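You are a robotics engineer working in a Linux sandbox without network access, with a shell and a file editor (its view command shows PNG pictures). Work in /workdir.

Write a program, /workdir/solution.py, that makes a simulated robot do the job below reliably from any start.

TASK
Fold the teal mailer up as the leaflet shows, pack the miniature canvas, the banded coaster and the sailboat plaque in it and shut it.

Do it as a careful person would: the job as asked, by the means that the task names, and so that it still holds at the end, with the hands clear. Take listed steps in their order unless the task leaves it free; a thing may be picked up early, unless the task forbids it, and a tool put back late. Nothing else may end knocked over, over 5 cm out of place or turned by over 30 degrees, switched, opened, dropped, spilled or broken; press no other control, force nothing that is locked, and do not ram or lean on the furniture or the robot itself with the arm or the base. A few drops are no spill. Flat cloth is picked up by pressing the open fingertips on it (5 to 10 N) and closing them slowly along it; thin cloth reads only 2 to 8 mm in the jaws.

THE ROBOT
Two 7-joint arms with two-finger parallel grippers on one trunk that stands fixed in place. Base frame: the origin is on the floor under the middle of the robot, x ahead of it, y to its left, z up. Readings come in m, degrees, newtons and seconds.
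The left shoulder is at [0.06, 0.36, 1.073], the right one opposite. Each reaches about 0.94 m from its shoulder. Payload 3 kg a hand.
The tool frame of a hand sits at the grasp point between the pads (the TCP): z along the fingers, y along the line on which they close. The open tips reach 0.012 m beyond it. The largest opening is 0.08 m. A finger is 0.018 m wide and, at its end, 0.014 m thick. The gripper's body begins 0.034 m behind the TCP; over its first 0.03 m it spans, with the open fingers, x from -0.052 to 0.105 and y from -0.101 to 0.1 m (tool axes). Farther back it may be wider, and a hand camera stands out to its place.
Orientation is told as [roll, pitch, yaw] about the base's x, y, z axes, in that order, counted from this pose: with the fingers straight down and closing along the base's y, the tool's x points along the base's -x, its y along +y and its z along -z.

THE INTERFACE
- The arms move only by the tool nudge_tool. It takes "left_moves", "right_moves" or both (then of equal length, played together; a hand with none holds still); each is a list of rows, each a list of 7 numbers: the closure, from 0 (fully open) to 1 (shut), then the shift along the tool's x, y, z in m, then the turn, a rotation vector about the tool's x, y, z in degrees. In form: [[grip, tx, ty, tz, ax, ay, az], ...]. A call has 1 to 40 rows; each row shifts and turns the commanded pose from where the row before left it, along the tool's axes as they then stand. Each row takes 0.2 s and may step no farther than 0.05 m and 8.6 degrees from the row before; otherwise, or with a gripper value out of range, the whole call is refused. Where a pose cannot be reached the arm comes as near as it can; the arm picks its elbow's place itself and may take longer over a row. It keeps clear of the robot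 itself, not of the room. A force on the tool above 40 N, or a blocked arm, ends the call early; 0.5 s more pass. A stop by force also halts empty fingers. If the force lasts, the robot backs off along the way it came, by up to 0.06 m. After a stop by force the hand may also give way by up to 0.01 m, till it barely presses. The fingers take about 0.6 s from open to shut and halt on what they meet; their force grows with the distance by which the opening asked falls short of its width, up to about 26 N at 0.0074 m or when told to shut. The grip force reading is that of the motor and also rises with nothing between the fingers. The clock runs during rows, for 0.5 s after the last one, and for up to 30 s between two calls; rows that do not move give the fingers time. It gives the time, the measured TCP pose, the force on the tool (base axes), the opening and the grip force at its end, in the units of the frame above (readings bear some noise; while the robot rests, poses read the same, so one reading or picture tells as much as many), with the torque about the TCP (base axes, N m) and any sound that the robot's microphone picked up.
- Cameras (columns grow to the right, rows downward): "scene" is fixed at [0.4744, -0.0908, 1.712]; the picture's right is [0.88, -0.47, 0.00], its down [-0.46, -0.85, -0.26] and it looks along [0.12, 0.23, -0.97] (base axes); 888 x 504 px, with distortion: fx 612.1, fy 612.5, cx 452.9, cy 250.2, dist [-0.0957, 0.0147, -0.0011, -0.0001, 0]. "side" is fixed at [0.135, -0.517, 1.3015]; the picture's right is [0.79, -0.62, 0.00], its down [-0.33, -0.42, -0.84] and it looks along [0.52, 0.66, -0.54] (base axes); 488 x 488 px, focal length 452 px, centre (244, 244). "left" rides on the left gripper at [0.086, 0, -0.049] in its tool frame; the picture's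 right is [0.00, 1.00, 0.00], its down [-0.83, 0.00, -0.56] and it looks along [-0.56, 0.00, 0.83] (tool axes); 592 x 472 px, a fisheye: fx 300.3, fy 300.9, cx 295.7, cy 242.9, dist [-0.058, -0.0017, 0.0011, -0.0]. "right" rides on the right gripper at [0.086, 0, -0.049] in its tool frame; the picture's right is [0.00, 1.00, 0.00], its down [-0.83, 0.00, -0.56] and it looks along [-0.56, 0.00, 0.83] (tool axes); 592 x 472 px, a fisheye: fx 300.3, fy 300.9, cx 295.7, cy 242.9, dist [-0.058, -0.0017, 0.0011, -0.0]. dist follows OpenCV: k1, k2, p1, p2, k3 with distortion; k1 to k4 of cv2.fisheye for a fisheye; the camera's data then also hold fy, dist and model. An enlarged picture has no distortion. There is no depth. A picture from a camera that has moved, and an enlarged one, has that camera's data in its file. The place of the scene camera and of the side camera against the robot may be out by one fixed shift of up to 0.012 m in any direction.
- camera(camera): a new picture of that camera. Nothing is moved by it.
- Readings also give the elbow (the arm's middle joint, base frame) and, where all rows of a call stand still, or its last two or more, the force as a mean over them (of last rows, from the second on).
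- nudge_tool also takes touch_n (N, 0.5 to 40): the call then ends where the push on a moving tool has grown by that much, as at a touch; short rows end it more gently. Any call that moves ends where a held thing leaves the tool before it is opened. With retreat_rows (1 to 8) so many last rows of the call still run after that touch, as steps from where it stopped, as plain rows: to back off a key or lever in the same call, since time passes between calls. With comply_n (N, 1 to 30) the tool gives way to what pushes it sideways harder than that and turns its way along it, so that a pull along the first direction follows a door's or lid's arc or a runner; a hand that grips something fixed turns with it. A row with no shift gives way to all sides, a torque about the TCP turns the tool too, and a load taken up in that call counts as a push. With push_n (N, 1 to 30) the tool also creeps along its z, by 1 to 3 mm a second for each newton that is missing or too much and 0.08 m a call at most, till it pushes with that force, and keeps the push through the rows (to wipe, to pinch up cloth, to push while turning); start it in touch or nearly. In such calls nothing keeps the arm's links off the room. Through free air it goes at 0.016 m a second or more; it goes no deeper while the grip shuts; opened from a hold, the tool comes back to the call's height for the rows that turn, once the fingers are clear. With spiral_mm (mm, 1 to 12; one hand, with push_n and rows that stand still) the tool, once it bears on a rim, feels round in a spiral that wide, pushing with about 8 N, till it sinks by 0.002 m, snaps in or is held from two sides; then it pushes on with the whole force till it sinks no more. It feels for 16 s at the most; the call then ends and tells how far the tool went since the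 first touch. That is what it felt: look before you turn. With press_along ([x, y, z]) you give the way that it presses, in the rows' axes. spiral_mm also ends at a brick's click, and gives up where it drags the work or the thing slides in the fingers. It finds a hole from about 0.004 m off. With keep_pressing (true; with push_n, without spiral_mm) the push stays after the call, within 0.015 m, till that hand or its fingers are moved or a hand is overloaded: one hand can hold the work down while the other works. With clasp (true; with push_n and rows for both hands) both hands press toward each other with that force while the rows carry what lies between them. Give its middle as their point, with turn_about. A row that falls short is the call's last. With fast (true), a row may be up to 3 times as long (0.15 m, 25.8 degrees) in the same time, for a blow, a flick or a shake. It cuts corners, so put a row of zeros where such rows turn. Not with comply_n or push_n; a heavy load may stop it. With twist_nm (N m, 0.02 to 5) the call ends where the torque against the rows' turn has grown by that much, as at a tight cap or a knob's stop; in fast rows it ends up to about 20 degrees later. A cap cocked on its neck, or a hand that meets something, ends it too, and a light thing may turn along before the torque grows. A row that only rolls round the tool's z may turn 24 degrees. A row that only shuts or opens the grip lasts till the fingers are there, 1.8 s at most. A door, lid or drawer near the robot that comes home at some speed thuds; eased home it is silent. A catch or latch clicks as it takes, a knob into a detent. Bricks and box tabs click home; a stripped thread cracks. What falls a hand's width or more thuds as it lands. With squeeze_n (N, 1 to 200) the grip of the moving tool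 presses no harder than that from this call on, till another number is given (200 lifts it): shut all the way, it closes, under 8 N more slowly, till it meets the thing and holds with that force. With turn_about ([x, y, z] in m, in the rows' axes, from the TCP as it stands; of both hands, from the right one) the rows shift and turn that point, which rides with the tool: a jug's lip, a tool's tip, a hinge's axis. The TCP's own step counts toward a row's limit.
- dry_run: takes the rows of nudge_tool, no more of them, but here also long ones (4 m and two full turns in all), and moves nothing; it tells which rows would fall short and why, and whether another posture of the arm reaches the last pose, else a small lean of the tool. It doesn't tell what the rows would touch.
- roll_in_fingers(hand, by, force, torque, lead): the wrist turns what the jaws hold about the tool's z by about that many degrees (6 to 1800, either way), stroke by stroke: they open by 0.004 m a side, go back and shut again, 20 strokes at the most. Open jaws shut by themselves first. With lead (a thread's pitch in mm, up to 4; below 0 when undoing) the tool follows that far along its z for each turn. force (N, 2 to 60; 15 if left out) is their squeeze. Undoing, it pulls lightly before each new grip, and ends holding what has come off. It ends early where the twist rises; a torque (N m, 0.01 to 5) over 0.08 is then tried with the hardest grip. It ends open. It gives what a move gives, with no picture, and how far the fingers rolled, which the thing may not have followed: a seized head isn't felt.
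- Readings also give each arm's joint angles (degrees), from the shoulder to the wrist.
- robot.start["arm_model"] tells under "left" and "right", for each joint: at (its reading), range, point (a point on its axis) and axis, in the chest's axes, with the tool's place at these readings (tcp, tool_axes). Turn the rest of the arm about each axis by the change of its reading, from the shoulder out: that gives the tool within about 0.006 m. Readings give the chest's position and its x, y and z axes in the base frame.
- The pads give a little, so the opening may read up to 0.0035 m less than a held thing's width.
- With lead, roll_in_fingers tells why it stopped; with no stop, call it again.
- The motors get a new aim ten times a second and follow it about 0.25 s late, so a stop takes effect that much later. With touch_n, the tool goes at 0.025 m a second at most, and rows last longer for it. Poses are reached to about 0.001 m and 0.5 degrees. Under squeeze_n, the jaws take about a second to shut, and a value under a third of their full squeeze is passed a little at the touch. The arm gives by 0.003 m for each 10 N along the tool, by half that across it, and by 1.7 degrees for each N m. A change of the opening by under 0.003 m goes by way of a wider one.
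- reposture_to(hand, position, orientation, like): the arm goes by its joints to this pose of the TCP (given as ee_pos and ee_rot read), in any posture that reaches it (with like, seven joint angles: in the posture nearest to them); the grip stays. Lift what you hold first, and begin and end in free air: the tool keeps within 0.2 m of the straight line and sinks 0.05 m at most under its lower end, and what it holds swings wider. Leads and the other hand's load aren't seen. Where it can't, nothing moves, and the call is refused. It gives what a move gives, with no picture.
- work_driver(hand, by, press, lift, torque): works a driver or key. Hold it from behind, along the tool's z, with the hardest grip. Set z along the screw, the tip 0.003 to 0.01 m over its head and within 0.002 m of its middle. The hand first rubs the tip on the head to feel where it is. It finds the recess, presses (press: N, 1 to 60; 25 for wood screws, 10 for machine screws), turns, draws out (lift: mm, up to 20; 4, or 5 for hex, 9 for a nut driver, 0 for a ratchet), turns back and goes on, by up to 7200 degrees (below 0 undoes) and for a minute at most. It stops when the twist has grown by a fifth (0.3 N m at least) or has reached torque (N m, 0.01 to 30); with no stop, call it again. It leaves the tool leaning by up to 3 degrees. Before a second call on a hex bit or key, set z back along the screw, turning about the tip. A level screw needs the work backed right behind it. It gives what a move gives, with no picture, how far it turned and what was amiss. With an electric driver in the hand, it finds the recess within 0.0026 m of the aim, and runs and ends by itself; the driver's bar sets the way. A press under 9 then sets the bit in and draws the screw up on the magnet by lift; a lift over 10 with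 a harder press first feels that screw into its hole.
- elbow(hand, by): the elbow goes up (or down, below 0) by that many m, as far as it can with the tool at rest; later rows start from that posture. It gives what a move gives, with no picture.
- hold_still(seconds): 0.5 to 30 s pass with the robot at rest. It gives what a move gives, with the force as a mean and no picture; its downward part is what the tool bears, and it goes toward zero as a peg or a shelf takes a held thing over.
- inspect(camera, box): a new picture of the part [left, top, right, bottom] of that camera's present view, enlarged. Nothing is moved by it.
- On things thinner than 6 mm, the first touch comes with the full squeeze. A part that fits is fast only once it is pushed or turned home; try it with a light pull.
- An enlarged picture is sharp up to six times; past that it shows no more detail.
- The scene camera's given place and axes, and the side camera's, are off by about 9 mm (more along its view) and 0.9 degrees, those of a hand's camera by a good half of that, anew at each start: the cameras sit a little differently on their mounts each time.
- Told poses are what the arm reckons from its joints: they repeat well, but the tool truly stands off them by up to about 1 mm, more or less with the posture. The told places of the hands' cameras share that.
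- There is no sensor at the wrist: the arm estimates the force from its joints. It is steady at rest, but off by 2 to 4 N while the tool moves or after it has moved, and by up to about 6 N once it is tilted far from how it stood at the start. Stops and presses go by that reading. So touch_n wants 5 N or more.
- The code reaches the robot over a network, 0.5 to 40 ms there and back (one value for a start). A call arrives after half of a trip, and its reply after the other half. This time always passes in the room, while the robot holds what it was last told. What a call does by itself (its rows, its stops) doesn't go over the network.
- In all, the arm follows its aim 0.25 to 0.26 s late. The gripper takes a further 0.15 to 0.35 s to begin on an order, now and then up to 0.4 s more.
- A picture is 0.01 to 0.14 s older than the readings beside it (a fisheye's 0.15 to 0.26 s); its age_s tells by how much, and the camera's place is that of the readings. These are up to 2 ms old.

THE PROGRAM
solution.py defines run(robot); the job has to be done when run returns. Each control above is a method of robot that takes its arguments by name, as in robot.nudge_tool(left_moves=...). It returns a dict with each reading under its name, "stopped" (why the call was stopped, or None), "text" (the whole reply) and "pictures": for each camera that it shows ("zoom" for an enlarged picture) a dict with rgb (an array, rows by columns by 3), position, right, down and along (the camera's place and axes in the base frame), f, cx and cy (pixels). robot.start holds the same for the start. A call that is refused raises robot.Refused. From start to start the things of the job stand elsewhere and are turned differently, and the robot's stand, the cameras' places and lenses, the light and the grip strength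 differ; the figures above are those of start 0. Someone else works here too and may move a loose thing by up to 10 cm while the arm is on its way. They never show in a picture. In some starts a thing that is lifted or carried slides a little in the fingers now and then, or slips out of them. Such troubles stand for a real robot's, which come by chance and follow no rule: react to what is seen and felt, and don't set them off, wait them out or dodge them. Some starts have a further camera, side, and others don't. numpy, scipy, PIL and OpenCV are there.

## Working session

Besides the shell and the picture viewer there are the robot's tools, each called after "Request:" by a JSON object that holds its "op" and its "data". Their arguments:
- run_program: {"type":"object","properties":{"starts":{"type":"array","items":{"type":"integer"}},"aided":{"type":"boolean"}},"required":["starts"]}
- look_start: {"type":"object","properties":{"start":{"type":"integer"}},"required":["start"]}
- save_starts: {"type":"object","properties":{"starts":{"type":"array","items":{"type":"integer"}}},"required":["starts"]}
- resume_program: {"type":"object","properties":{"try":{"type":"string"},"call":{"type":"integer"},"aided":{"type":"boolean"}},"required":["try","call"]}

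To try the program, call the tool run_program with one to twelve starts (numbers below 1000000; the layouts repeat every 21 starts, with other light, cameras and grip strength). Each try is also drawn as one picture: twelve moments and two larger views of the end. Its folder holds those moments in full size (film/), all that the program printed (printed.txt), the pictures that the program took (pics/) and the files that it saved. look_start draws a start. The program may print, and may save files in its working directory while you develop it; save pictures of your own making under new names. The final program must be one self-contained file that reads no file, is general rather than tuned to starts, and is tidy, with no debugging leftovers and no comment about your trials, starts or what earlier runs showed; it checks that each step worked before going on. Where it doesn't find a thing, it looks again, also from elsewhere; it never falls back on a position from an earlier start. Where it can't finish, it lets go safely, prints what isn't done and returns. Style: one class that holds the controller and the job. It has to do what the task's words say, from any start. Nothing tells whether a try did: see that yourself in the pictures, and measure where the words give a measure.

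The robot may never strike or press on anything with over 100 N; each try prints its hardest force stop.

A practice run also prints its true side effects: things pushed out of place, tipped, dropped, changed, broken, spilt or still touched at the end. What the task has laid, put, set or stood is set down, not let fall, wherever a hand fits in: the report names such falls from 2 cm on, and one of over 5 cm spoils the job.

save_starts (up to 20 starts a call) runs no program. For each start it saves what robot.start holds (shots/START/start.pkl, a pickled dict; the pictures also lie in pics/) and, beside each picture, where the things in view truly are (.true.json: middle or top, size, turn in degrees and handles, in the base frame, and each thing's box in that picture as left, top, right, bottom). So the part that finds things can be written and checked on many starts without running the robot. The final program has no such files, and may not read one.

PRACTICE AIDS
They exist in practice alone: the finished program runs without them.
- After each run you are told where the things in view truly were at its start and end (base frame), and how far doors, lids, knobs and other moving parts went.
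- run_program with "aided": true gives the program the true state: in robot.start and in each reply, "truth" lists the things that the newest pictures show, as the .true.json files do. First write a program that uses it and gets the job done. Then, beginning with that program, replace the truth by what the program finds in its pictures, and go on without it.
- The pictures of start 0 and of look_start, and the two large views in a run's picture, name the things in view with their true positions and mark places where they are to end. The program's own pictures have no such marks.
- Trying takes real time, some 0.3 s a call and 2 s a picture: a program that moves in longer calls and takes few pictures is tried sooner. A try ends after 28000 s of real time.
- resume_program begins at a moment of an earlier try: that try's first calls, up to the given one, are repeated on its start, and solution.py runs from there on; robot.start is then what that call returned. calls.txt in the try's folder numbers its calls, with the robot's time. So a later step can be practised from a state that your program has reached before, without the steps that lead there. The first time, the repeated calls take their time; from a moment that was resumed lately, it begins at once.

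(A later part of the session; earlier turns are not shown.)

Request:
{"op": "run_program", "data": {"starts": [100,101,102,103,104,105,106,107,108,109,110,111]}}

```text
start 100: the program ran to its end; ended at 797 s after 522 calls; force stops 0; side effects: none; picture: runs/126_start100/film.png
truly, at the start (base frame, m): teal mailer middle [0.505, 0.123, 0.741], turned 40.0 degrees; miniature canvas middle [0.73, 0.046, 0.748], turned 128.0 degrees; teal mailer inside top [0.502, 0.126, 0.743], turned 40.0 degrees; banded coaster middle [0.589, -0.121, 0.748], turned 90.0 degrees; sailboat plaque middle [0.608, -0.039, 0.749], turned 149.0 degrees; teal mailer right inner wall middle [0.648, 0.243, 0.741], turned to 0.0 degrees (shut 90.0, open 0.0); teal mailer right back ear middle [0.538, 0.261, 0.741], turned to 0.0 degrees (shut 90.0, open 0.0); teal mailer right wall top middle [0.623, 0.222, 0.741], turned to 0.0 degrees (shut 90.0, open 0.0); teal mailer right outer wall middle [0.598, 0.202, 0.741], turned to -0.0 degrees (shut 90.0, open 0.0); teal mailer right lid wing middle [0.474, 0.32, 0.741], turned to 0.0 degrees (shut 90.0, open 0.0); holed disc middle [0.585, 0.509, 0.75], turned -90.0 degrees; teal mailer right front ear middle [0.647, 0.132, 0.741], turned to -0.0 degrees (shut 90.0, open 0.0); teal mailer back wall middle [0.45, 0.188, 0.741], turned to -0.0 degrees (shut 90.0, open 0.0); teal mailer lid middle [0.396, 0.253, 0.741], turned to -0.0 degrees (shut 90.0, open 0.0); teal mailer left front ear middle [0.471, -0.016, 0.741], turned to -0.0 degrees (shut 90.0, open 0.0); top knob middle [0.42, 0.514, 0.76], turned -90.0 degrees
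truly, at the end (base frame, m): teal mailer middle [0.491, 0.079, 0.741], turned -92.0 degrees; miniature canvas middle [0.494, 0.119, 0.751], turned 176.0 degrees; teal mailer inside top [0.495, 0.079, 0.743], turned -92.0 degrees; banded coaster middle [0.515, 0.036, 0.751], turned 87.0 degrees; sailboat plaque middle [0.462, 0.051, 0.752], turned 85.0 degrees; holed disc middle [0.585, 0.509, 0.75], turned -90.0 degrees; spacer tube middle [0.42, 0.588, 0.787], turned -90.0 degrees; top knob middle [0.42, 0.514, 0.76], turned -90.0 degrees; cast iron foot middle [0.565, 0.662, 0.819], turned -90.0 degrees; brush carousel leaflet middle [0.849, 0.662, 0.873], turned -90.0 degrees; ball ring middle [0.42, 0.662, 0.76], turned -90.0 degrees; teal mailer left wall top middle [0.495, 0.169, 0.8], turned to 87.0 degrees (shut 90.0, open 0.0); peg board middle [0.42, 0.662, 0.753], turned -90.0 degrees; teal mailer left back ear middle [0.526, 0.168, 0.769], turned to 89.5 degrees (shut 90.0, open 0.0); teal mailer left outer wall middle [0.495, 0.173, 0.771], turned to 89.5 degrees (shut 90.0, open 0.0); teal mailer left inner wall middle [0.495, 0.166, 0.771], turned to 92.2 degrees (shut 90.0, open 0.0)
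truly, parts that move: teal mailer right inner wall turns from 90 (shut) to 0 (open) degrees: 0 at the start, -0.1 to 123.1 on the way, 100 at the end; teal mailer right back ear turns from 90 (shut) to 0 (open) degrees: 0 at the start, 0 to 130.9 on the way, 89.5 at the end; teal mailer right wall top turns from 90 (shut) to 0 (open) degrees: 0 at the start, -0.5 to 81.5 on the way, 79.2 at the end; teal mailer right outer wall turns from 90 (shut) to 0 (open) degrees: -0 at the start, -1.9 to 90.5 on the way, 89.6 at the end; teal mailer right lid wing turns from 90 (shut) to 0 (open) degrees: 0 at the start, -5.5 to 172 on the way, 103.2 at the end; teal mailer right front ear turns from 90 (shut) to 0 (open) degrees: -0 at the start, -13.4 to 135 on the way, 89.5 at the end; teal mailer back wall turns from 90 (shut) to 0 (open) degrees: -0 at the start, -0 to 91.5 on the way, 90.2 at the end; teal mailer lid turns from 90 (shut) to 0 (open) degrees: -0 at the start, -0 to 92.3 on the way, 92.2 at the end
The mailer is folded, packed and shut.

start 101: the program ran to its end; ended at 676 s after 452 calls; force stops 0; side effects: none; picture: runs/126_start101/film.png
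truly, at the start (base frame, m): teal mailer middle [0.418, 0.178, 0.741], turned -72.0 degrees; miniature canvas middle [0.662, -0.077, 0.748], turned -132.0 degrees; teal mailer inside top [0.422, 0.179, 0.743], turned -72.0 degrees; banded coaster middle [0.352, -0.106, 0.748], turned -166.0 degrees; sailboat plaque middle [0.582, -0.18, 0.749], turned 66.0 degrees; teal mailer lid middle [0.579, 0.231, 0.741], turned to -0.0 degrees (shut 90.0, open 0.0); teal mailer left lid wing middle [0.547, 0.33, 0.741], turned to 0.0 degrees (shut 90.0, open 0.0); teal mailer back wall middle [0.499, 0.205, 0.741], turned to -0.0 degrees (shut 90.0, open 0.0); teal mailer tuck flap middle [0.655, 0.257, 0.741], turned to -0.0 degrees (shut 90.0, open 0.0); teal mailer left back ear middle [0.462, 0.313, 0.741], turned to 0.0 degrees (shut 90.0, open 0.0); teal mailer right lid wing middle [0.612, 0.134, 0.741], turned to 0.0 degrees (shut 90.0, open 0.0); teal mailer right back ear middle [0.534, 0.095, 0.741], turned to 0.0 degrees (shut 90.0, open 0.0); teal mailer left outer wall middle [0.38, 0.294, 0.741], turned to -0.0 degrees (shut 90.0, open 0.0); holed disc middle [0.535, 0.459, 0.75], turned -90.0 degrees; teal mailer left wall top middle [0.369, 0.325, 0.741], turned to 0.0 degrees (shut 90.0, open 0.0); teal mailer left inner wall middle [0.359, 0.355, 0.741], turned to 0.0 degrees (shut 90.0, open 0.0)
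truly, at the end (base frame, m): teal mailer middle [0.495, 0.073, 0.741], turned -93.0 degrees; miniature canvas middle [0.498, 0.111, 0.751], turned 179.0 degrees; teal mailer inside top [0.499, 0.073, 0.743], turned -93.0 degrees; banded coaster middle [0.515, 0.03, 0.751], turned -175.0 degrees; sailboat plaque middle [0.466, 0.044, 0.752], turned 88.0 degrees; holed disc middle [0.535, 0.459, 0.75], turned -90.0 degrees; brush carousel leaflet middle [0.799, 0.612, 0.873], turned -90.0 degrees; cast iron foot middle [0.515, 0.612, 0.819], turned -90.0 degrees; spacer tube middle [0.37, 0.538, 0.787], turned -90.0 degrees; top knob middle [0.37, 0.464, 0.76], turned -90.0 degrees; ball ring middle [0.37, 0.612, 0.76], turned -90.0 degrees; teal mailer left wall top middle [0.499, 0.163, 0.8], turned to 86.1 degrees (shut 90.0, open 0.0); peg board middle [0.37, 0.612, 0.753], turned -90.0 degrees; teal mailer left back ear middle [0.53, 0.162, 0.769], turned to 89.5 degrees (shut 90.0, open 0.0); teal mailer left outer wall middle [0.499, 0.167, 0.771], turned to 89.5 degrees (shut 90.0, open 0.0); teal mailer left inner wall middle [0.499, 0.16, 0.771], turned to 93.2 degrees (shut 90.0, open 0.0)
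truly, parts that move: teal mailer lid turns from 90 (shut) to 0 (open) degrees: -0 at the start, -0 to 91.2 on the way, 91.2 at the end; teal mailer left lid wing turns from 90 (shut) to 0 (open) degrees: 0 at the start, 0 to 172 on the way, 93.9 at the end; teal mailer back wall turns from 90 (shut) to 0 (open) degrees: -0 at the start, -0 to 91.5 on the way, 91.2 at the end; teal mailer tuck flap turns from 90 (shut) to 0 (open) degrees: -0 at the start, -0 to 114.5 on the way, 88.4 at the end; teal mailer left back ear turns from 90 (shut) to 0 (open) degrees: 0 at the start, -0.2 to 133.1 on the way, 89.5 at the end; teal mailer right lid wing turns from 90 (shut) to 0 (open) degrees: 0 at the start, -5.6 to 172 on the way, 103.2 at the end; teal mailer right back ear turns from 90 (shut) to 0 (open) degrees: 0 at the start, 0 to 131.3 on the way, 89.5 at the end; teal mailer left outer wall turns from 90 (shut) to 0 (open) degrees: -0 at the start, -1 to 90.4 on the way, 89.5 at the end
The mailer is folded, packed and shut.

start 102: the program ran to its end; ended at 757 s after 510 calls; force stops 1, the hardest at 49 N; side effects: mailer on the floor; gift disc on the floor; picture: runs/126_start102/film.png
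truly, at the start (base frame, m): teal mailer middle [0.602, 0.091, 0.741], turned -128.0 degrees; miniature canvas middle [0.639, -0.168, 0.748], turned -139.0 degrees; teal mailer inside top [0.605, 0.088, 0.743], turned -128.0 degrees; banded coaster middle [0.552, -0.208, 0.748], turned -58.0 degrees; sailboat plaque middle [0.426, 0.029, 0.749], turned -66.0 degrees; teal mailer left front ear middle [0.607, 0.233, 0.741], turned to -0.0 degrees (shut 90.0, open 0.0); teal mailer left outer wall middle [0.678, 0.187, 0.741], turned to -0.0 degrees (shut 90.0, open 0.0); teal mailer left wall top middle [0.698, 0.212, 0.741], turned to 0.0 degrees (shut 90.0, open 0.0); teal mailer front wall middle [0.535, 0.143, 0.741], turned to 0.0 degrees (shut 90.0, open 0.0); teal mailer left inner wall middle [0.718, 0.237, 0.741], turned to 0.0 degrees (shut 90.0, open 0.0); teal mailer left back ear middle [0.739, 0.129, 0.741], turned to 0.0 degrees (shut 90.0, open 0.0); teal mailer back wall middle [0.67, 0.038, 0.741], turned to -0.0 degrees (shut 90.0, open 0.0); teal mailer right lid wing middle [0.672, -0.096, 0.741], turned to 0.0 degrees (shut 90.0, open 0.0); teal mailer right front ear middle [0.465, 0.052, 0.741], turned to -0.0 degrees (shut 90.0, open 0.0); teal mailer right back ear middle [0.598, -0.052, 0.741], turned to 0.0 degrees (shut 90.0, open 0.0); teal mailer right outer wall middle [0.527, -0.006, 0.741], turned to -0.0 degrees (shut 90.0, open 0.0)
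truly, at the end (base frame, m): teal mailer middle [0.702, 0.347, 0.001], turned 39.0 degrees; miniature canvas middle [0.639, -0.168, 0.748], turned -139.0 degrees; teal mailer inside top [0.699, 0.351, 0.003], turned 39.0 degrees; banded coaster middle [-0.276, 1.286, 0.027], turned -171.0 degrees; sailboat plaque middle [0.388, -0.01, 0.749], turned -90.0 degrees; second light switch rocker middle [0.793, -0.53, 1.193], turned to 7.0 degrees (shut -7.0, open 7.0); light switch rocker middle [0.812, -0.511, 1.193], turned to 7.0 degrees (shut -7.0, open 7.0); top knob middle [0.837, 0.384, 0.76], turned -135.0 degrees; spacer tube middle [0.89, 0.437, 0.787], turned -135.0 degrees; ball ring middle [0.942, 0.489, 0.76], turned -135.0 degrees; mailer leaflet middle [0.906, -0.198, 0.873], turned -135.0 degrees; peg board middle [0.942, 0.489, 0.753], turned -135.0 degrees
truly, parts that move: teal mailer left front ear turns from 90 (shut) to 0 (open) degrees: -0 at the start, -16.1 to 133.8 on the way, 89.5 at the end; teal mailer left outer wall turns from 90 (shut) to 0 (open) degrees: -0 at the start, -1.8 to 90.4 on the way, 89.5 at the end; teal mailer left wall top turns from 90 (shut) to 0 (open) degrees: 0 at the start, -0.4 to 98 on the way, 87.3 at the end; teal mailer front wall turns from 90 (shut) to 0 (open) degrees: 0 at the start, -37.1 to 144 on the way, 89.4 at the end; teal mailer left inner wall turns from 90 (shut) to 0 (open) degrees: 0 at the start, -1 to 110.9 on the way, 92 at the end; teal mailer left back ear turns from 90 (shut) to 0 (open) degrees: 0 at the start, 0 to 131.6 on the way, 89.5 at the end; teal mailer back wall turns from 90 (shut) to 0 (open) degrees: -0 at the start, -0 to 91.5 on the way, 91.3 at the end; teal mailer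 right lid wing turns from 90 (shut) to 0 (open) degrees: 0 at the start, -6.3 to 9.6 on the way, 1.2 at the end
Trying again: a pose was out of reach.
Trying again: the hand did not get over the coaster.
Stopped: stopped in row 3 (right hand): the force on the tool passed its limit at 49 N (the readings are from after the stop); the commanded pose is now the measured one. Not done: pack the things, place the tray, shut the lid.

start 103: the program ran to its end; ended at 210 s after 119 calls; force stops 3, the hardest at 40 N; side effects: none; picture: runs/126_start103/film.png
truly, at the start (base frame, m): teal mailer middle [0.595, 0.129, 0.741], turned -115.0 degrees; miniature canvas middle [0.733, -0.147, 0.748], turned -53.0 degrees; teal mailer inside top [0.599, 0.127, 0.743], turned -115.0 degrees; banded coaster middle [0.636, -0.167, 0.748], turned -79.0 degrees; sailboat plaque middle [0.547, -0.138, 0.749], turned 7.0 degrees; teal mailer left outer wall middle [0.647, 0.24, 0.741], turned to -0.0 degrees (shut 90.0, open 0.0); teal mailer left front ear middle [0.568, 0.268, 0.741], turned to -0.0 degrees (shut 90.0, open 0.0); teal mailer left wall top middle [0.661, 0.269, 0.741], turned to 0.0 degrees (shut 90.0, open 0.0); teal mailer front wall middle [0.518, 0.164, 0.741], turned to 0.0 degrees (shut 90.0, open 0.0); teal mailer left back ear middle [0.72, 0.197, 0.741], turned to 0.0 degrees (shut 90.0, open 0.0); teal mailer back wall middle [0.673, 0.092, 0.741], turned to -0.0 degrees (shut 90.0, open 0.0); teal mailer left inner wall middle [0.674, 0.298, 0.741], turned to 0.0 degrees (shut 90.0, open 0.0); teal mailer right outer wall middle [0.544, 0.017, 0.741], turned to -0.0 degrees (shut 90.0, open 0.0); teal mailer left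 lid wing middle [0.793, 0.15, 0.741], turned to 0.0 degrees (shut 90.0, open 0.0); teal mailer right front ear middle [0.471, 0.06, 0.741], turned to -0.0 degrees (shut 90.0, open 0.0); teal mailer lid middle [0.749, 0.057, 0.741], turned to -0.0 degrees (shut 90.0, open 0.0)
truly, at the end (base frame, m): teal mailer middle [0.573, 0.123, 0.741], turned -82.0 degrees; miniature canvas middle [0.733, -0.147, 0.748], turned -53.0 degrees; teal mailer inside top [0.577, 0.124, 0.743], turned -82.0 degrees; banded coaster middle [0.636, -0.167, 0.748], turned -79.0 degrees; sailboat plaque middle [0.547, -0.138, 0.749], turned 7.0 degrees; spacer tube middle [0.57, 0.538, 0.787], turned -90.0 degrees; top knob middle [0.57, 0.464, 0.76], turned -90.0 degrees; teal mailer left lid wing middle [0.659, 0.239, 0.846], turned to -0.0 degrees (shut 90.0, open 0.0); ball ring middle [0.57, 0.612, 0.76], turned -90.0 degrees; holed disc middle [0.735, 0.459, 0.75], turned -90.0 degrees; peg board middle [0.57, 0.612, 0.753], turned -90.0 degrees; cast iron foot middle [0.715, 0.612, 0.819], turned -90.0 degrees; teal mailer left inner wall middle [0.548, 0.308, 0.742], turned to -0.0 degrees (shut 90.0, open 0.0); teal mailer left back ear middle [0.624, 0.246, 0.767], turned to 0.1 degrees (shut 90.0, open 0.0); teal mailer left wall top middle [0.552, 0.277, 0.742], turned to 0.3 degrees (shut 90.0, open 0.0); teal mailer tuck flap middle [0.703, 0.14, 0.919], turned to 0.1 degrees (shut 90.0, open 0.0)
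truly, parts that move: teal mailer left outer wall turns from 90 (shut) to 0 (open) degrees: -0 at the start, -2.1 to 0.5 on the way, 0.4 at the end; teal mailer left front ear turns from 90 (shut) to 0 (open) degrees: -0 at the start, -0 to 0.1 on the way, 0.1 at the end; teal mailer left wall top turns from 90 (shut) to 0 (open) degrees: 0 at the start, 0 to 0.3 on the way, 0.3 at the end; teal mailer front wall turns from 90 (shut) to 0 (open) degrees: 0 at the start, -38.4 to 127 on the way, 33.6 at the end; teal mailer left back ear turns from 90 (shut) to 0 (open) degrees: 0 at the start, -0.2 to 0.2 on the way, 0.1 at the end; teal mailer back wall turns from 90 (shut) to 0 (open) degrees: -0 at the start, -0 to 89.2 on the way, 67.2 at the end; teal mailer left inner wall turns from 90 (shut) to 0 (open) degrees: 0 at the start, 0 to 0 on the way, -0 at the end; teal mailer right outer wall turns from 90 (shut) to 0 (open) degrees: -0 at the start, -2.3 to 0.5 on the way, 0.3 at the end
Trying again: stopped in row 18 (right hand): the force on the tool passed its limit at 40 N (the readings are from after the stop); the commanded pose is now the measured one.
Trying again: stopped in row 9 (right hand): the force on the tool passed its limit at 40 N (the readings are from after the stop); the commanded pose is now the measured one.
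Stopped: stopped in row 10 (right hand): the force on the tool passed its limit at 40 N (the readings are from after the stop); the commanded pose is now the measured one. Not done: raise the back wall, set the front crease, fold the ears, fold the right side, fold the left side, pack the things, place the tray, shut the lid.

start 104: the program ran to its end; ended at 617 s after 421 calls; force stops 0; side effects: none; picture: runs/126_start104/film.png
truly, at the start (base frame, m): teal mailer middle [0.386, 0.165, 0.741], turned -75.0 degrees; miniature canvas middle [0.47, -0.142, 0.748], turned -87.0 degrees; teal mailer inside top [0.39, 0.166, 0.743], turned -75.0 degrees; banded coaster middle [0.597, -0.092, 0.748], turned 160.0 degrees; sailboat plaque middle [0.362, -0.129, 0.749], turned -160.0 degrees; teal mailer left lid wing middle [0.525, 0.309, 0.741], turned to 0.0 degrees (shut 90.0, open 0.0); teal mailer tuck flap middle [0.628, 0.229, 0.741], turned to -0.0 degrees (shut 90.0, open 0.0); teal mailer lid middle [0.55, 0.209, 0.741], turned to -0.0 degrees (shut 90.0, open 0.0); teal mailer left back ear middle [0.438, 0.298, 0.741], turned to 0.0 degrees (shut 90.0, open 0.0); holed disc middle [0.535, 0.459, 0.75], turned -90.0 degrees; teal mailer back wall middle [0.469, 0.187, 0.741], turned to -0.0 degrees (shut 90.0, open 0.0); teal mailer left outer wall middle [0.355, 0.284, 0.741], turned to -0.0 degrees (shut 90.0, open 0.0); teal mailer right lid wing middle [0.577, 0.109, 0.741], turned to 0.0 degrees (shut 90.0, open 0.0); teal mailer left wall top middle [0.347, 0.315, 0.741], turned to 0.0 degrees (shut 90.0, open 0.0); top knob middle [0.37, 0.464, 0.76], turned -90.0 degrees; teal mailer left inner wall middle [0.339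, 0.346, 0.741], turned to 0.0 degrees (shut 90.0, open 0.0)
truly, at the end (base frame, m): teal mailer middle [0.502, 0.137, 0.741], turned -93.0 degrees; miniature canvas middle [0.504, 0.175, 0.751], turned 178.0 degrees; teal mailer inside top [0.506, 0.136, 0.743], turned -93.0 degrees; banded coaster middle [0.518, 0.099, 0.751], turned 150.0 degrees; sailboat plaque middle [0.468, 0.107, 0.752], turned -92.0 degrees; holed disc middle [0.535, 0.459, 0.75], turned -90.0 degrees; brush carousel leaflet middle [0.798, 0.612, 0.873], turned -90.0 degrees; cast iron foot middle [0.515, 0.612, 0.819], turned -90.0 degrees; teal mailer left wall top middle [0.506, 0.227, 0.8], turned to 83.1 degrees (shut 90.0, open 0.0); spacer tube middle [0.37, 0.538, 0.787], turned -90.0 degrees; top knob middle [0.37, 0.464, 0.76], turned -90.0 degrees; teal mailer left back ear middle [0.537, 0.225, 0.769], turned to 89.5 degrees (shut 90.0, open 0.0); teal mailer left outer wall middle [0.506, 0.23, 0.771], turned to 89.6 degrees (shut 90.0, open 0.0); teal mailer left inner wall middle [0.506, 0.223, 0.772], turned to 96.1 degrees (shut 90.0, open 0.0); teal mailer left lid wing middle [0.506, 0.217, 0.776], turned to 93.2 degrees (shut 90.0, open 0.0); teal mailer left front ear middle [0.474, 0.228, 0.77], turned to 89.5 degrees (shut 90.0, open 0.0)
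truly, parts that move: teal mailer left lid wing turns from 90 (shut) to 0 (open) degrees: 0 at the start, 0 to 172 on the way, 93.2 at the end; teal mailer tuck flap turns from 90 (shut) to 0 (open) degrees: -0 at the start, -0 to 115.8 on the way, 88.4 at the end; teal mailer lid turns from 90 (shut) to 0 (open) degrees: -0 at the start, -6 to 91.1 on the way, 91.1 at the end; teal mailer left back ear turns from 90 (shut) to 0 (open) degrees: 0 at the start, -0.2 to 131.7 on the way, 89.5 at the end; teal mailer back wall turns from 90 (shut) to 0 (open) degrees: -0 at the start, -0 to 91.5 on the way, 91.3 at the end; teal mailer left outer wall turns from 90 (shut) to 0 (open) degrees: -0 at the start, -2 to 90.4 on the way, 89.6 at the end; teal mailer right lid wing turns from 90 (shut) to 0 (open) degrees: 0 at the start, -2.1 to 172 on the way, 103.2 at the end; teal mailer left wall top turns from 90 (shut) to 0 (open) degrees: 0 at the start, -0.6 to 92.7 on the way, 83.1 at the end
The mailer is folded, packed and shut.

start 105: the program ran to its end; ended at 619 s after 431 calls; force stops 0; side effects: none; picture: runs/126_start105/film.png
truly, at the start (base frame, m): teal mailer middle [0.53, 0.16, 0.741], turned -85.0 degrees; miniature canvas middle [0.781, -0.11, 0.748], turned -43.0 degrees; teal mailer inside top [0.534, 0.161, 0.743], turned -85.0 degrees; banded coaster middle [0.53, -0.142, 0.748], turned 116.0 degrees; sailboat plaque middle [0.678, -0.086, 0.749], turned -98.0 degrees; teal mailer left back ear middle [0.604, 0.282, 0.741], turned to 0.0 degrees (shut 90.0, open 0.0); teal mailer left lid wing middle [0.691, 0.278, 0.741], turned to 0.0 degrees (shut 90.0, open 0.0); teal mailer left outer wall middle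 [0.52, 0.282, 0.741], turned to -0.0 degrees (shut 90.0, open 0.0); teal mailer back wall middle [0.615, 0.168, 0.741], turned to -0.0 degrees (shut 90.0, open 0.0); teal mailer left wall top middle [0.517, 0.315, 0.741], turned to 0.0 degrees (shut 90.0, open 0.0); teal mailer lid middle [0.699, 0.175, 0.741], turned to -0.0 degrees (shut 90.0, open 0.0); teal mailer left inner wall middle [0.514, 0.346, 0.741], turned to 0.0 degrees (shut 90.0, open 0.0); teal mailer left front ear middle [0.437, 0.268, 0.741], turned to -0.0 degrees (shut 90.0, open 0.0); teal mailer tuck flap middle [0.779, 0.181, 0.741], turned to -0.0 degrees (shut 90.0, open 0.0); teal mailer right inner wall middle [0.546, -0.026, 0.741], turned to 0.0 degrees (shut 90.0, open 0.0); holed disc middle [0.635, 0.459, 0.75], turned -90.0 degrees
truly, at the end (base frame, m): teal mailer middle [0.492, 0.072, 0.741], turned -92.0 degrees; miniature canvas middle [0.497, 0.111, 0.751], turned -1.0 degrees; teal mailer inside top [0.496, 0.071, 0.743], turned -92.0 degrees; banded coaster middle [0.514, 0.032, 0.751], turned 113.0 degrees; sailboat plaque middle [0.465, 0.044, 0.752], turned -95.0 degrees; holed disc middle [0.635, 0.459, 0.75], turned -90.0 degrees; spacer tube middle [0.47, 0.538, 0.787], turned -90.0 degrees; top knob middle [0.47, 0.464, 0.76], turned -90.0 degrees; cast iron foot middle [0.615, 0.612, 0.819], turned -90.0 degrees; ball ring middle [0.47, 0.612, 0.76], turned -90.0 degrees; peg board middle [0.47, 0.612, 0.753], turned -90.0 degrees; bearing washer middle [0.47, 0.686, 0.759], turned -90.0 degrees; brush carousel leaflet middle [0.898, 0.612, 0.873], turned -90.0 degrees; teal mailer left wall top middle [0.496, 0.162, 0.8], turned to 88.0 degrees (shut 90.0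, open 0.0); teal mailer left back ear middle [0.527, 0.161, 0.769], turned to 89.5 degrees (shut 90.0, open 0.0); teal mailer left outer wall middle [0.496, 0.165, 0.771], turned to 89.5 degrees (shut 90.0, open 0.0)
truly, parts that move: teal mailer left back ear turns from 90 (shut) to 0 (open) degrees: 0 at the start, -0.2 to 132.8 on the way, 89.5 at the end; teal mailer left lid wing turns from 90 (shut) to 0 (open) degrees: 0 at the start, -0.3 to 172 on the way, 92.9 at the end; teal mailer left outer wall turns from 90 (shut) to 0 (open) degrees: -0 at the start, -2 to 90.4 on the way, 89.5 at the end; teal mailer back wall turns from 90 (shut) to 0 (open) degrees: -0 at the start, -0 to 91.3 on the way, 90.7 at the end; teal mailer left wall top turns from 90 (shut) to 0 (open) degrees: 0 at the start, -0.6 to 97 on the way, 88 at the end; teal mailer lid turns from 90 (shut) to 0 (open) degrees: -0 at the start, -0 to 91.8 on the way, 91.8 at the end; teal mailer left inner wall turns from 90 (shut) to 0 (open) degrees: 0 at the start, 0 to 111.5 on the way, 91.3 at the end; teal mailer left front ear turns from 90 (shut) to 0 (open) degrees: -0 at the start, -12.7 to 134.3 on the way, 89.5 at the end
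The mailer is folded, packed and shut.

start 106: the program ran to its end; ended at 213 s after 119 calls; force stops 3, the hardest at 40 N; side effects: none; picture: runs/126_start106/film.png
truly, at the start (base frame, m): teal mailer middle [0.404, 0.127, 0.741], turned -103.0 degrees; miniature canvas middle [0.464, -0.141, 0.748], turned 70.0 degrees; teal mailer inside top [0.408, 0.126, 0.743], turned -103.0 degrees; banded coaster middle [0.562, -0.166, 0.748], turned -116.0 degrees; sailboat plaque middle [0.626, -0.084, 0.749], turned 150.0 degrees; teal mailer left outer wall middle [0.433, 0.246, 0.741], turned to -0.0 degrees (shut 90.0, open 0.0); teal mailer left wall top middle [0.44, 0.278, 0.741], turned to 0.0 degrees (shut 90.0, open 0.0); teal mailer left back ear middle [0.513, 0.219, 0.741], turned to 0.0 degrees (shut 90.0, open 0.0); teal mailer left inner wall middle [0.448, 0.308, 0.741], turned to 0.0 degrees (shut 90.0, open 0.0); teal mailer left front ear middle [0.349, 0.258, 0.741], turned to -0.0 degrees (shut 90.0, open 0.0); teal mailer left lid wing middle [0.594, 0.188, 0.741], turned to 0.0 degrees (shut 90.0, open 0.0); teal mailer back wall middle [0.488, 0.107, 0.741], turned to -0.0 degrees (shut 90.0, open 0.0); teal mailer front wall middle [0.321, 0.147, 0.741], turned to 0.0 degrees (shut 90.0, open 0.0); teal mailer lid middle [0.569, 0.087, 0.741], turned to -0.0 degrees (shut 90.0, open 0.0); top knob middle [0.37, 0.464, 0.76], turned -90.0 degrees; holed disc middle [0.535, 0.459, 0.75], turned -90.0 degrees
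truly, at the end (base frame, m): teal mailer middle [0.529, 0.152, 0.741], turned -90.0 degrees; miniature canvas middle [0.464, -0.141, 0.748], turned 70.0 degrees; teal mailer inside top [0.533, 0.152, 0.743], turned -90.0 degrees; banded coaster middle [0.562, -0.166, 0.748], turned -116.0 degrees; sailboat plaque middle [0.626, -0.084, 0.749], turned 150.0 degrees; teal mailer left lid wing middle [0.631, 0.255, 0.846], turned to -0.0 degrees (shut 90.0, open 0.0); holed disc middle [0.535, 0.459, 0.75], turned -90.0 degrees; brush carousel leaflet middle [0.798, 0.612, 0.873], turned -90.0 degrees; teal mailer left inner wall middle [0.53, 0.339, 0.742], turned to 0.4 degrees (shut 90.0, open 0.0); teal mailer left back ear middle [0.598, 0.267, 0.767], turned to 0.1 degrees (shut 90.0, open 0.0); cast iron foot middle [0.515, 0.612, 0.819], turned -90.0 degrees; teal mailer tuck flap middle [0.66, 0.152, 0.92], turned to 0.2 degrees (shut 90.0, open 0.0); teal mailer left wall top middle [0.53, 0.307, 0.742], turned to -0.4 degrees (shut 90.0, open 0.0); spacer tube middle [0.37, 0.538, 0.787], turned -90.0 degrees; teal mailer left outer wall middle [0.53, 0.275, 0.742], turned to 0.0 degrees (shut 90.0, open 0.0); top knob middle [0.37, 0.464, 0.76], turned -90.0 degrees
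truly, parts that move: teal mailer left outer wall turns from 90 (shut) to 0 (open) degrees: -0 at the start, -1.4 to 0.3 on the way, 0 at the end; teal mailer left wall top turns from 90 (shut) to 0 (open) degrees: 0 at the start, -0.6 to 0.3 on the way, -0.4 at the end; teal mailer left back ear turns from 90 (shut) to 0 (open) degrees: 0 at the start, -0.2 to 0.2 on the way, 0.1 at the end; teal mailer left inner wall turns from 90 (shut) to 0 (open) degrees: 0 at the start, 0 to 0.7 on the way, 0.4 at the end; teal mailer left front ear turns from 90 (shut) to 0 (open) degrees: -0 at the start, -0.1 to -0 on the way, -0.1 at the end; teal mailer left lid wing turns from 90 (shut) to 0 (open) degrees: 0 at the start, 0 to 0.1 on the way, -0 at the end; teal mailer back wall turns from 90 (shut) to 0 (open) degrees: -0 at the start, -0 to 87.1 on the way, 65.9 at the end; teal mailer front wall turns from 90 (shut) to 0 (open) degrees: 0 at the start, -36.4 to 132.5 on the way, 35.5 at the end
Trying again: stopped in row 4 (right hand): the force on the tool passed its limit at 40 N (the readings are from after the stop); the commanded pose is now the measured one.
Trying again: stopped in row 9 (right hand): the force on the tool passed its limit at 40 N (the readings are from after the stop); the commanded pose is now the measured one.
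Stopped: stopped in row 9 (right hand): the force on the tool passed its limit at 40 N (the readings are from after the stop); the commanded pose is now the measured one. Not done: set the front crease, fold the ears, fold the right side, fold the left side, pack the things, place the tray, shut the lid.

start 107: the program ran to its end; ended at 708 s after 469 calls; force stops 0; side effects: none; picture: runs/126_start107/film.png
truly, at the start (base frame, m): teal mailer middle [0.585, 0.11, 0.741], turned 23.0 degrees; miniature canvas middle [0.769, -0.124, 0.748], turned -76.0 degrees; teal mailer inside top [0.584, 0.114, 0.743], turned 23.0 degrees; banded coaster middle [0.613, -0.133, 0.748], turned 173.0 degrees; sailboat plaque middle [0.525, -0.132, 0.749], turned 41.0 degrees; teal mailer back wall middle [0.552, 0.189, 0.741], turned to -0.0 degrees (shut 90.0, open 0.0); teal mailer left back ear middle [0.447, 0.144, 0.741], turned to 0.0 degrees (shut 90.0, open 0.0); teal mailer left lid wing middle [0.424, 0.228, 0.741], turned to 0.0 degrees (shut 90.0, open 0.0); teal mailer lid middle [0.52, 0.267, 0.741], turned to -0.0 degrees (shut 90.0, open 0.0); teal mailer left outer wall middle [0.472, 0.063, 0.741], turned to -0.0 degrees (shut 90.0, open 0.0); teal mailer left wall top middle [0.442, 0.051, 0.741], turned to 0.0 degrees (shut 90.0, open 0.0); teal mailer left front ear middle [0.512, -0.012, 0.741], turned to -0.0 degrees (shut 90.0, open 0.0); teal mailer left inner wall middle [0.413, 0.038, 0.741], turned to 0.0 degrees (shut 90.0, open 0.0); teal mailer tuck flap middle [0.489, 0.341, 0.741], turned to -0.0 degrees (shut 90.0, open 0.0); teal mailer right back ear middle [0.659, 0.232, 0.741], turned to 0.0 degrees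 (shut 90.0, open 0.0); teal mailer front wall middle [0.618, 0.032, 0.741], turned to 0.0 degrees (shut 90.0, open 0.0)
truly, at the end (base frame, m): teal mailer middle [0.484, 0.072, 0.741], turned -92.0 degrees; miniature canvas middle [0.485, 0.112, 0.751], turned 179.0 degrees; teal mailer inside top [0.488, 0.072, 0.743], turned -92.0 degrees; sailboat plaque middle [0.455, 0.04, 0.752], turned 88.0 degrees; holed disc middle [0.635, 0.459, 0.75], turned -90.0 degrees; spacer tube middle [0.47, 0.538, 0.787], turned -90.0 degrees; top knob middle [0.47, 0.464, 0.76], turned -90.0 degrees; cast iron foot middle [0.615, 0.612, 0.819], turned -90.0 degrees; ball ring middle [0.47, 0.612, 0.76], turned -90.0 degrees; peg board middle [0.47, 0.612, 0.753], turned -90.0 degrees; bearing washer middle [0.47, 0.686, 0.759], turned -90.0 degrees; brush carousel leaflet middle [0.898, 0.612, 0.873], turned -90.0 degrees; teal mailer left wall top middle [0.487, 0.162, 0.8], turned to 84.6 degrees (shut 90.0, open 0.0); teal mailer left back ear middle [0.518, 0.161, 0.769], turned to 89.5 degrees (shut 90.0, open 0.0); teal mailer left outer wall middle [0.487, 0.165, 0.771], turned to 89.5 degrees (shut 90.0, open 0.0); drip pan middle [0.635, 0.765, 0.752], turned -90.0 degrees
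truly, parts that move: teal mailer back wall turns from 90 (shut) to 0 (open) degrees: -0 at the start, -0 to 91.5 on the way, 90.8 at the end; teal mailer left back ear turns from 90 (shut) to 0 (open) degrees: 0 at the start, -0.1 to 132.6 on the way, 89.5 at the end; teal mailer left lid wing turns from 90 (shut) to 0 (open) degrees: 0 at the start, -0.4 to 172 on the way, 92.2 at the end; teal mailer lid turns from 90 (shut) to 0 (open) degrees: -0 at the start, -0 to 91.6 on the way, 91.6 at the end; teal mailer left outer wall turns from 90 (shut) to 0 (open) degrees: -0 at the start, -0.8 to 90.4 on the way, 89.5 at the end; teal mailer left wall top turns from 90 (shut) to 0 (open) degrees: 0 at the start, -0.8 to 95.1 on the way, 84.6 at the end; teal mailer left front ear turns from 90 (shut) to 0 (open) degrees: -0 at the start, -15.2 to 133.9 on the way, 89.5 at the end; teal mailer left inner wall turns from 90 (shut) to 0 (open) degrees: 0 at the start, -0.4 to 110.3 on the way, 94.7 at the end
The mailer is folded, packed and shut.

start 108: the program ran to its end; ended at 927 s after 603 calls; force stops 4, the hardest at 46 N; side effects: banded coaster was let fall 4 cm into its place; picture: runs/126_start108/film.png
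truly, at the start (base frame, m): teal mailer middle [0.465, 0.126, 0.741], turned 26.0 degrees; miniature canvas middle [0.7, -0.064, 0.748], turned 99.0 degrees; teal mailer inside top [0.464, 0.13, 0.743], turned 26.0 degrees; banded coaster middle [0.594, -0.056, 0.748], turned 111.0 degrees; sailboat plaque middle [0.509, -0.135, 0.749], turned -11.0 degrees; teal mailer right back ear middle [0.532, 0.252, 0.741], turned to 0.0 degrees (shut 90.0, open 0.0); teal mailer right lid wing middle [0.483, 0.324, 0.741], turned to 0.0 degrees (shut 90.0, open 0.0); teal mailer right outer wall middle [0.575, 0.18, 0.741], turned to -0.0 degrees (shut 90.0, open 0.0); teal mailer right wall top middle [0.605, 0.194, 0.741], turned to 0.0 degrees (shut 90.0, open 0.0); teal mailer back wall middle [0.428, 0.203, 0.741], turned to -0.0 degrees (shut 90.0, open 0.0); teal mailer right inner wall middle [0.633, 0.208, 0.741], turned to 0.0 degrees (shut 90.0, open 0.0); teal mailer lid middle [0.391, 0.278, 0.741], turned to -0.0 degrees (shut 90.0, open 0.0); teal mailer tuck flap middle [0.356, 0.35, 0.741], turned to -0.0 degrees (shut 90.0, open 0.0); teal mailer right front ear middle [0.606, 0.101, 0.741], turned to -0.0 degrees (shut 90.0, open 0.0); holed disc middle [0.585, 0.509, 0.75], turned -90.0 degrees; top knob middle [0.42, 0.514, 0.76], turned -90.0 degrees
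truly, at the end (base frame, m): teal mailer middle [0.537, 0.067, 0.741], turned -84.0 degrees; miniature canvas middle [0.7, -0.064, 0.748], turned 99.0 degrees; teal mailer inside top [0.541, 0.068, 0.743], turned -84.0 degrees; banded coaster middle [0.549, 0.028, 0.751], turned 120.0 degrees; sailboat plaque middle [0.509, -0.135, 0.749], turned -11.0 degrees; holed disc middle [0.585, 0.509, 0.75], turned -90.0 degrees; spacer tube middle [0.42, 0.588, 0.787], turned -90.0 degrees; top knob middle [0.42, 0.514, 0.76], turned -90.0 degrees; cast iron foot middle [0.565, 0.662, 0.819], turned -90.0 degrees; brush carousel leaflet middle [0.848, 0.662, 0.873], turned -90.0 degrees; ball ring middle [0.42, 0.662, 0.76], turned -90.0 degrees; teal mailer left lid wing middle [0.692, 0.188, 0.768], turned to -0.1 degrees (shut 90.0, open 0.0); teal mailer left wall top middle [0.527, 0.157, 0.8], turned to 82.2 degrees (shut 90.0, open 0.0); teal mailer left back ear middle [0.605, 0.165, 0.772], turned to 89.1 degrees (shut 90.0, open 0.0); peg board middle [0.42, 0.662, 0.753], turned -90.0 degrees; teal mailer left outer wall middle [0.527, 0.16, 0.771], turned to 89.5 degrees (shut 90.0, open 0.0)
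truly, parts that move: teal mailer right back ear turns from 90 (shut) to 0 (open) degrees: 0 at the start, 0 to 128.4 on the way, 89.1 at the end; teal mailer right lid wing turns from 90 (shut) to 0 (open) degrees: 0 at the start, 0 to 0.7 on the way, 0.6 at the end; teal mailer right outer wall turns from 90 (shut) to 0 (open) degrees: -0 at the start, -2 to 91.5 on the way, 89.5 at the end; teal mailer right wall top turns from 90 (shut) to 0 (open) degrees: 0 at the start, -0.5 to 90.2 on the way, 89.8 at the end; teal mailer back wall turns from 90 (shut) to 0 (open) degrees: -0 at the start, -0 to 91.8 on the way, 12.8 at the end; teal mailer right inner wall turns from 90 (shut) to 0 (open) degrees: 0 at the start, 0 to 124.7 on the way, 89.5 at the end; teal mailer lid turns from 90 (shut) to 0 (open) degrees: -0 at the start, -0 to 4.7 on the way, 0.7 at the end; teal mailer tuck flap turns from 90 (shut) to 0 (open) degrees: -0 at the start, -0 to 0.1 on the way, 0.1 at the end
Trying again: the mailer was lost from sight.
Trying again: stopped in row 11 (left hand): the force on the tool passed its limit at 40 N (the readings are from after the stop); the commanded pose is now the measured one.
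Trying again: stopped in row 12 (right hand): the force on the tool passed its limit at 40 N (the readings are from after the stop); the commanded pose is now the measured one.
Trying again: a pose was out of reach.
Trying again: stopped in row 2 (right hand): the force on the tool passed its limit at 46 N (the readings are from after the stop); the commanded pose is now the measured one.
Trying again: stopped in row 3 (right hand): the force on the tool passed its limit at 40 N (the readings are from after the stop); the commanded pose is now the measured one.
Stopped: the hand did not get over the coaster. Not done: pack the things, place the tray, shut the lid.

start 109: the program ran to its end; ended at 661 s after 451 calls; force stops 0; side effects: none; picture: runs/126_start109/film.png
truly, at the start (base frame, m): teal mailer middle [0.405, 0.165, 0.741], turned -60.0 degrees; miniature canvas middle [0.628, 0.031, 0.748], turned 78.0 degrees; teal mailer inside top [0.408, 0.167, 0.743], turned -60.0 degrees; banded coaster middle [0.694, -0.065, 0.748], turned -171.0 degrees; sailboat plaque middle [0.433, -0.156, 0.749], turned 130.0 degrees; teal mailer back wall middle [0.479, 0.208, 0.741], turned to -0.0 degrees (shut 90.0, open 0.0); teal mailer lid middle [0.552, 0.249, 0.741], turned to -0.0 degrees (shut 90.0, open 0.0); teal mailer left lid wing middle [0.501, 0.339, 0.741], turned to 0.0 degrees (shut 90.0, open 0.0); teal mailer left back ear middle [0.421, 0.306, 0.741], turned to 0.0 degrees (shut 90.0, open 0.0); teal mailer tuck flap middle [0.621, 0.289, 0.741], turned to -0.0 degrees (shut 90.0, open 0.0); teal mailer left outer wall middle [0.344, 0.271, 0.741], turned to -0.0 degrees (shut 90.0, open 0.0); teal mailer right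 lid wing middle [0.604, 0.16, 0.741], turned to 0.0 degrees (shut 90.0, open 0.0); teal mailer right back ear middle [0.535, 0.107, 0.741], turned to 0.0 degrees (shut 90.0, open 0.0); teal mailer left wall top middle [0.328, 0.299, 0.741], turned to 0.0 degrees (shut 90.0, open 0.0); teal mailer right inner wall middle [0.498, 0.003, 0.741], turned to 0.0 degrees (shut 90.0, open 0.0); teal mailer left inner wall middle [0.312, 0.327, 0.741], turned to 0.0 degrees (shut 90.0, open 0.0)
truly, at the end (base frame, m): teal mailer middle [0.49, 0.076, 0.741], turned -93.0 degrees; miniature canvas middle [0.495, 0.115, 0.751], turned -3.0 degrees; teal mailer inside top [0.494, 0.075, 0.743], turned -93.0 degrees; banded coaster middle [0.511, 0.035, 0.751], turned 149.0 degrees; sailboat plaque middle [0.466, 0.042, 0.752], turned 87.0 degrees; holed disc middle [0.535, 0.459, 0.75], turned -90.0 degrees; brush carousel leaflet middle [0.798, 0.612, 0.873], turned -90.0 degrees; cast iron foot middle [0.515, 0.612, 0.819], turned -90.0 degrees; spacer tube middle [0.37, 0.538, 0.787], turned -90.0 degrees; top knob middle [0.37, 0.464, 0.76], turned -90.0 degrees; ball ring middle [0.37, 0.612, 0.76], turned -90.0 degrees; teal mailer left wall top middle [0.495, 0.166, 0.8], turned to 86.4 degrees (shut 90.0, open 0.0); peg board middle [0.37, 0.612, 0.753], turned -90.0 degrees; teal mailer left back ear middle [0.526, 0.164, 0.769], turned to 89.5 degrees (shut 90.0, open 0.0); teal mailer left outer wall middle [0.495, 0.169, 0.771], turned to 89.5 degrees (shut 90.0, open 0.0); teal mailer left inner wall middle [0.495, 0.162, 0.771], turned to 92.8 degrees (shut 90.0, open 0.0)
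truly, parts that move: teal mailer back wall turns from 90 (shut) to 0 (open) degrees: -0 at the start, -0 to 91.4 on the way, 91.2 at the end; teal mailer lid turns from 90 (shut) to 0 (open) degrees: -0 at the start, -0 to 91.2 on the way, 91.2 at the end; teal mailer left lid wing turns from 90 (shut) to 0 (open) degrees: 0 at the start, 0 to 172 on the way, 93 at the end; teal mailer left back ear turns from 90 (shut) to 0 (open) degrees: 0 at the start, -0.2 to 133.2 on the way, 89.5 at the end; teal mailer tuck flap turns from 90 (shut) to 0 (open) degrees: -0 at the start, -0 to 115 on the way, 88.4 at the end; teal mailer left outer wall turns from 90 (shut) to 0 (open) degrees: -0 at the start, -1 to 90.4 on the way, 89.5 at the end; teal mailer right lid wing turns from 90 (shut) to 0 (open) degrees: 0 at the start, -5.9 to 172 on the way, 103.2 at the end; teal mailer right back ear turns from 90 (shut) to 0 (open) degrees: 0 at the start, 0 to 132 on the way, 89.5 at the end
The mailer is folded, packed and shut.

start 110: the program ran to its end; ended at 641 s after 435 calls; force stops 0; side effects: none; picture: runs/126_start110/film.png
truly, at the start (base frame, m): teal mailer middle [0.668, 0.042, 0.741], turned -152.0 degrees; miniature canvas middle [0.689, -0.295, 0.748], turned 144.0 degrees; teal mailer inside top [0.67, 0.038, 0.743], turned -152.0 degrees; banded coaster middle [0.58, -0.223, 0.748], turned -61.0 degrees; sailboat plaque middle [0.435, -0.096, 0.749], turned 19.0 degrees; teal mailer front wall middle [0.628, 0.117, 0.741], turned to 0.0 degrees (shut 90.0, open 0.0); teal mailer right front ear middle [0.527, 0.061, 0.741], turned to -0.0 degrees (shut 90.0, open 0.0); teal mailer right outer wall middle [0.56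, -0.016, 0.741], turned to -0.0 degrees (shut 90.0, open 0.0); teal mailer left front ear middle [0.729, 0.171, 0.741], turned to -0.0 degrees (shut 90.0, open 0.0); teal mailer right wall top middle [0.532, -0.032, 0.741], turned to 0.0 degrees (shut 90.0, open 0.0); teal mailer right inner wall middle [0.504, -0.047, 0.741], turned to 0.0 degrees (shut 90.0, open 0.0); teal mailer left outer wall middle [0.776, 0.1, 0.741], turned to -0.0 degrees (shut 90.0, open 0.0); teal mailer back wall middle [0.709, -0.033, 0.741], turned to -0.0 degrees (shut 90.0, open 0.0); teal mailer right back ear middle [0.607, -0.087, 0.741], turned to 0.0 degrees (shut 90.0, open 0.0); teal mailer left wall top middle [0.804, 0.116, 0.741], turned to 0.0 degrees (shut 90.0, open 0.0); teal mailer right lid wing middle [0.658, -0.157, 0.741], turned to 0.0 degrees (shut 90.0, open 0.0)
truly, at the end (base frame, m): teal mailer middle [0.557, 0.001, 0.741], turned -90.0 degrees; miniature canvas middle [0.557, 0.038, 0.751], turned 180.0 degrees; teal mailer inside top [0.561, 0.001, 0.743], turned -90.0 degrees; banded coaster middle [0.579, -0.041, 0.751], turned -66.0 degrees; sailboat plaque middle [0.53, -0.033, 0.752], turned -90.0 degrees; second light switch rocker middle [0.829, -0.565, 1.193], turned to 7.0 degrees (shut -7.0, open 7.0); light switch rocker middle [0.848, -0.546, 1.193], turned to 7.0 degrees (shut -7.0, open 7.0); top knob middle [0.873, 0.349, 0.76], turned -135.0 degrees; spacer tube middle [0.925, 0.402, 0.787], turned -135.0 degrees; mailer leaflet middle [0.944, -0.266, 0.873], turned -133.0 degrees; teal mailer left wall top middle [0.558, 0.091, 0.8], turned to 87.6 degrees (shut 90.0, open 0.0); teal mailer right wall top middle [0.556, -0.089, 0.8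], turned to 86.4 degrees (shut 90.0, open 0.0)
truly, parts that move: teal mailer front wall turns from 90 (shut) to 0 (open) degrees: 0 at the start, -36.5 to 143.6 on the way, 89 at the end; teal mailer right front ear turns from 90 (shut) to 0 (open) degrees: -0 at the start, -14.9 to 134.7 on the way, 89.5 at the end; teal mailer right outer wall turns from 90 (shut) to 0 (open) degrees: -0 at the start, -1.9 to 90.5 on the way, 89.5 at the end; teal mailer left front ear turns from 90 (shut) to 0 (open) degrees: -0 at the start, -14.9 to 134.8 on the way, 89.5 at the end; teal mailer right wall top turns from 90 (shut) to 0 (open) degrees: 0 at the start, -0.6 to 88.5 on the way, 86.4 at the end; teal mailer right inner wall turns from 90 (shut) to 0 (open) degrees: 0 at the start, 0 to 124.2 on the way, 92.9 at the end; teal mailer left outer wall turns from 90 (shut) to 0 (open) degrees: -0 at the start, -1.9 to 90.4 on the way, 89.5 at the end; teal mailer back wall turns from 90 (shut) to 0 (open) degrees: -0 at the start, -0.1 to 91.5 on the way, 91.3 at the end
The mailer is folded, packed and shut.

start 111: the program ran to its end; ended at 692 s after 478 calls; force stops 0; side effects: none; picture: runs/126_start111/film.png
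truly, at the start (base frame, m): teal mailer middle [0.556, 0.154, 0.741], turned -153.0 degrees; miniature canvas middle [0.71, -0.176, 0.748], turned -135.0 degrees; teal mailer inside top [0.558, 0.151, 0.743], turned -153.0 degrees; banded coaster middle [0.439, -0.198, 0.748], turned -29.0 degrees; sailboat plaque middle [0.554, -0.176, 0.749], turned 71.0 degrees; teal mailer front wall middle [0.518, 0.23, 0.741], turned to 0.0 degrees (shut 90.0, open 0.0); teal mailer back wall middle [0.594, 0.078, 0.741], turned to -0.0 degrees (shut 90.0, open 0.0); teal mailer left outer wall middle [0.665, 0.209, 0.741], turned to -0.0 degrees (shut 90.0, open 0.0); teal mailer left front ear middle [0.621, 0.281, 0.741], turned to -0.0 degrees (shut 90.0, open 0.0); teal mailer left back ear middle [0.696, 0.13, 0.741], turned to 0.0 degrees (shut 90.0, open 0.0); teal mailer left wall top middle [0.694, 0.224, 0.741], turned to 0.0 degrees (shut 90.0, open 0.0); teal mailer right outer wall middle [0.446, 0.099, 0.741], turned to -0.0 degrees (shut 90.0, open 0.0); teal mailer right front ear middle [0.415, 0.178, 0.741], turned to -0.0 degrees (shut 90.0, open 0.0); teal mailer right back ear middle [0.491, 0.027, 0.741], turned to 0.0 degrees (shut 90.0, open 0.0); teal mailer right lid wing middle [0.54, -0.045, 0.741], turned to 0.0 degrees (shut 90.0, open 0.0); teal mailer left inner wall middle [0.723, 0.238, 0.741], turned to 0.0 degrees (shut 90.0, open 0.0)
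truly, at the end (base frame, m): teal mailer middle [0.487, 0.079, 0.741], turned -92.0 degrees; miniature canvas middle [0.489, 0.12, 0.751], turned 178.0 degrees; teal mailer inside top [0.491, 0.079, 0.743], turned -92.0 degrees; banded coaster middle [0.507, 0.042, 0.751], turned -29.0 degrees; sailboat plaque middle [0.457, 0.049, 0.752], turned 87.0 degrees; holed disc middle [0.585, 0.409, 0.75], turned -90.0 degrees; cast iron foot middle [0.565, 0.562, 0.819], turned -90.0 degrees; spacer tube middle [0.42, 0.488, 0.787], turned -90.0 degrees; brush carousel leaflet middle [0.848, 0.562, 0.873], turned -90.0 degrees; top knob middle [0.42, 0.414, 0.76], turned -90.0 degrees; ball ring middle [0.42, 0.562, 0.76], turned -90.0 degrees; peg board middle [0.42, 0.562, 0.753], turned -90.0 degrees; bearing washer middle [0.42, 0.636, 0.759], turned -90.0 degrees; drip pan middle [0.585, 0.715, 0.752], turned -90.0 degrees; teal mailer left wall top middle [0.49, 0.169, 0.8], turned to 86.9 degrees (shut 90.0, open 0.0); teal mailer left back ear middle [0.52, 0.168, 0.769], turned to 89.5 degrees (shut 90.0, open 0.0)
truly, parts that move: teal mailer front wall turns from 90 (shut) to 0 (open) degrees: 0 at the start, -35.7 to 143.7 on the way, 89 at the end; teal mailer back wall turns from 90 (shut) to 0 (open) degrees: -0 at the start, -0 to 91.5 on the way, 91.3 at the end; teal mailer left outer wall turns from 90 (shut) to 0 (open) degrees: -0 at the start, -2 to 90.4 on the way, 89.5 at the end; teal mailer left front ear turns from 90 (shut) to 0 (open) degrees: -0 at the start, -14.9 to 134.4 on the way, 89.5 at the end; teal mailer left back ear turns from 90 (shut) to 0 (open) degrees: 0 at the start, -0.1 to 132.5 on the way, 89.5 at the end; teal mailer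 left wall top turns from 90 (shut) to 0 (open) degrees: 0 at the start, -0.7 to 95.2 on the way, 86.9 at the end; teal mailer right outer wall turns from 90 (shut) to 0 (open) degrees: -0 at the start, -0.4 to 90.5 on the way, 89.5 at the end; teal mailer right front ear turns from 90 (shut) to 0 (open) degrees: -0 at the start, -14.9 to 133.7 on the way, 89.5 at the end
The mailer is folded, packed and shut.
```

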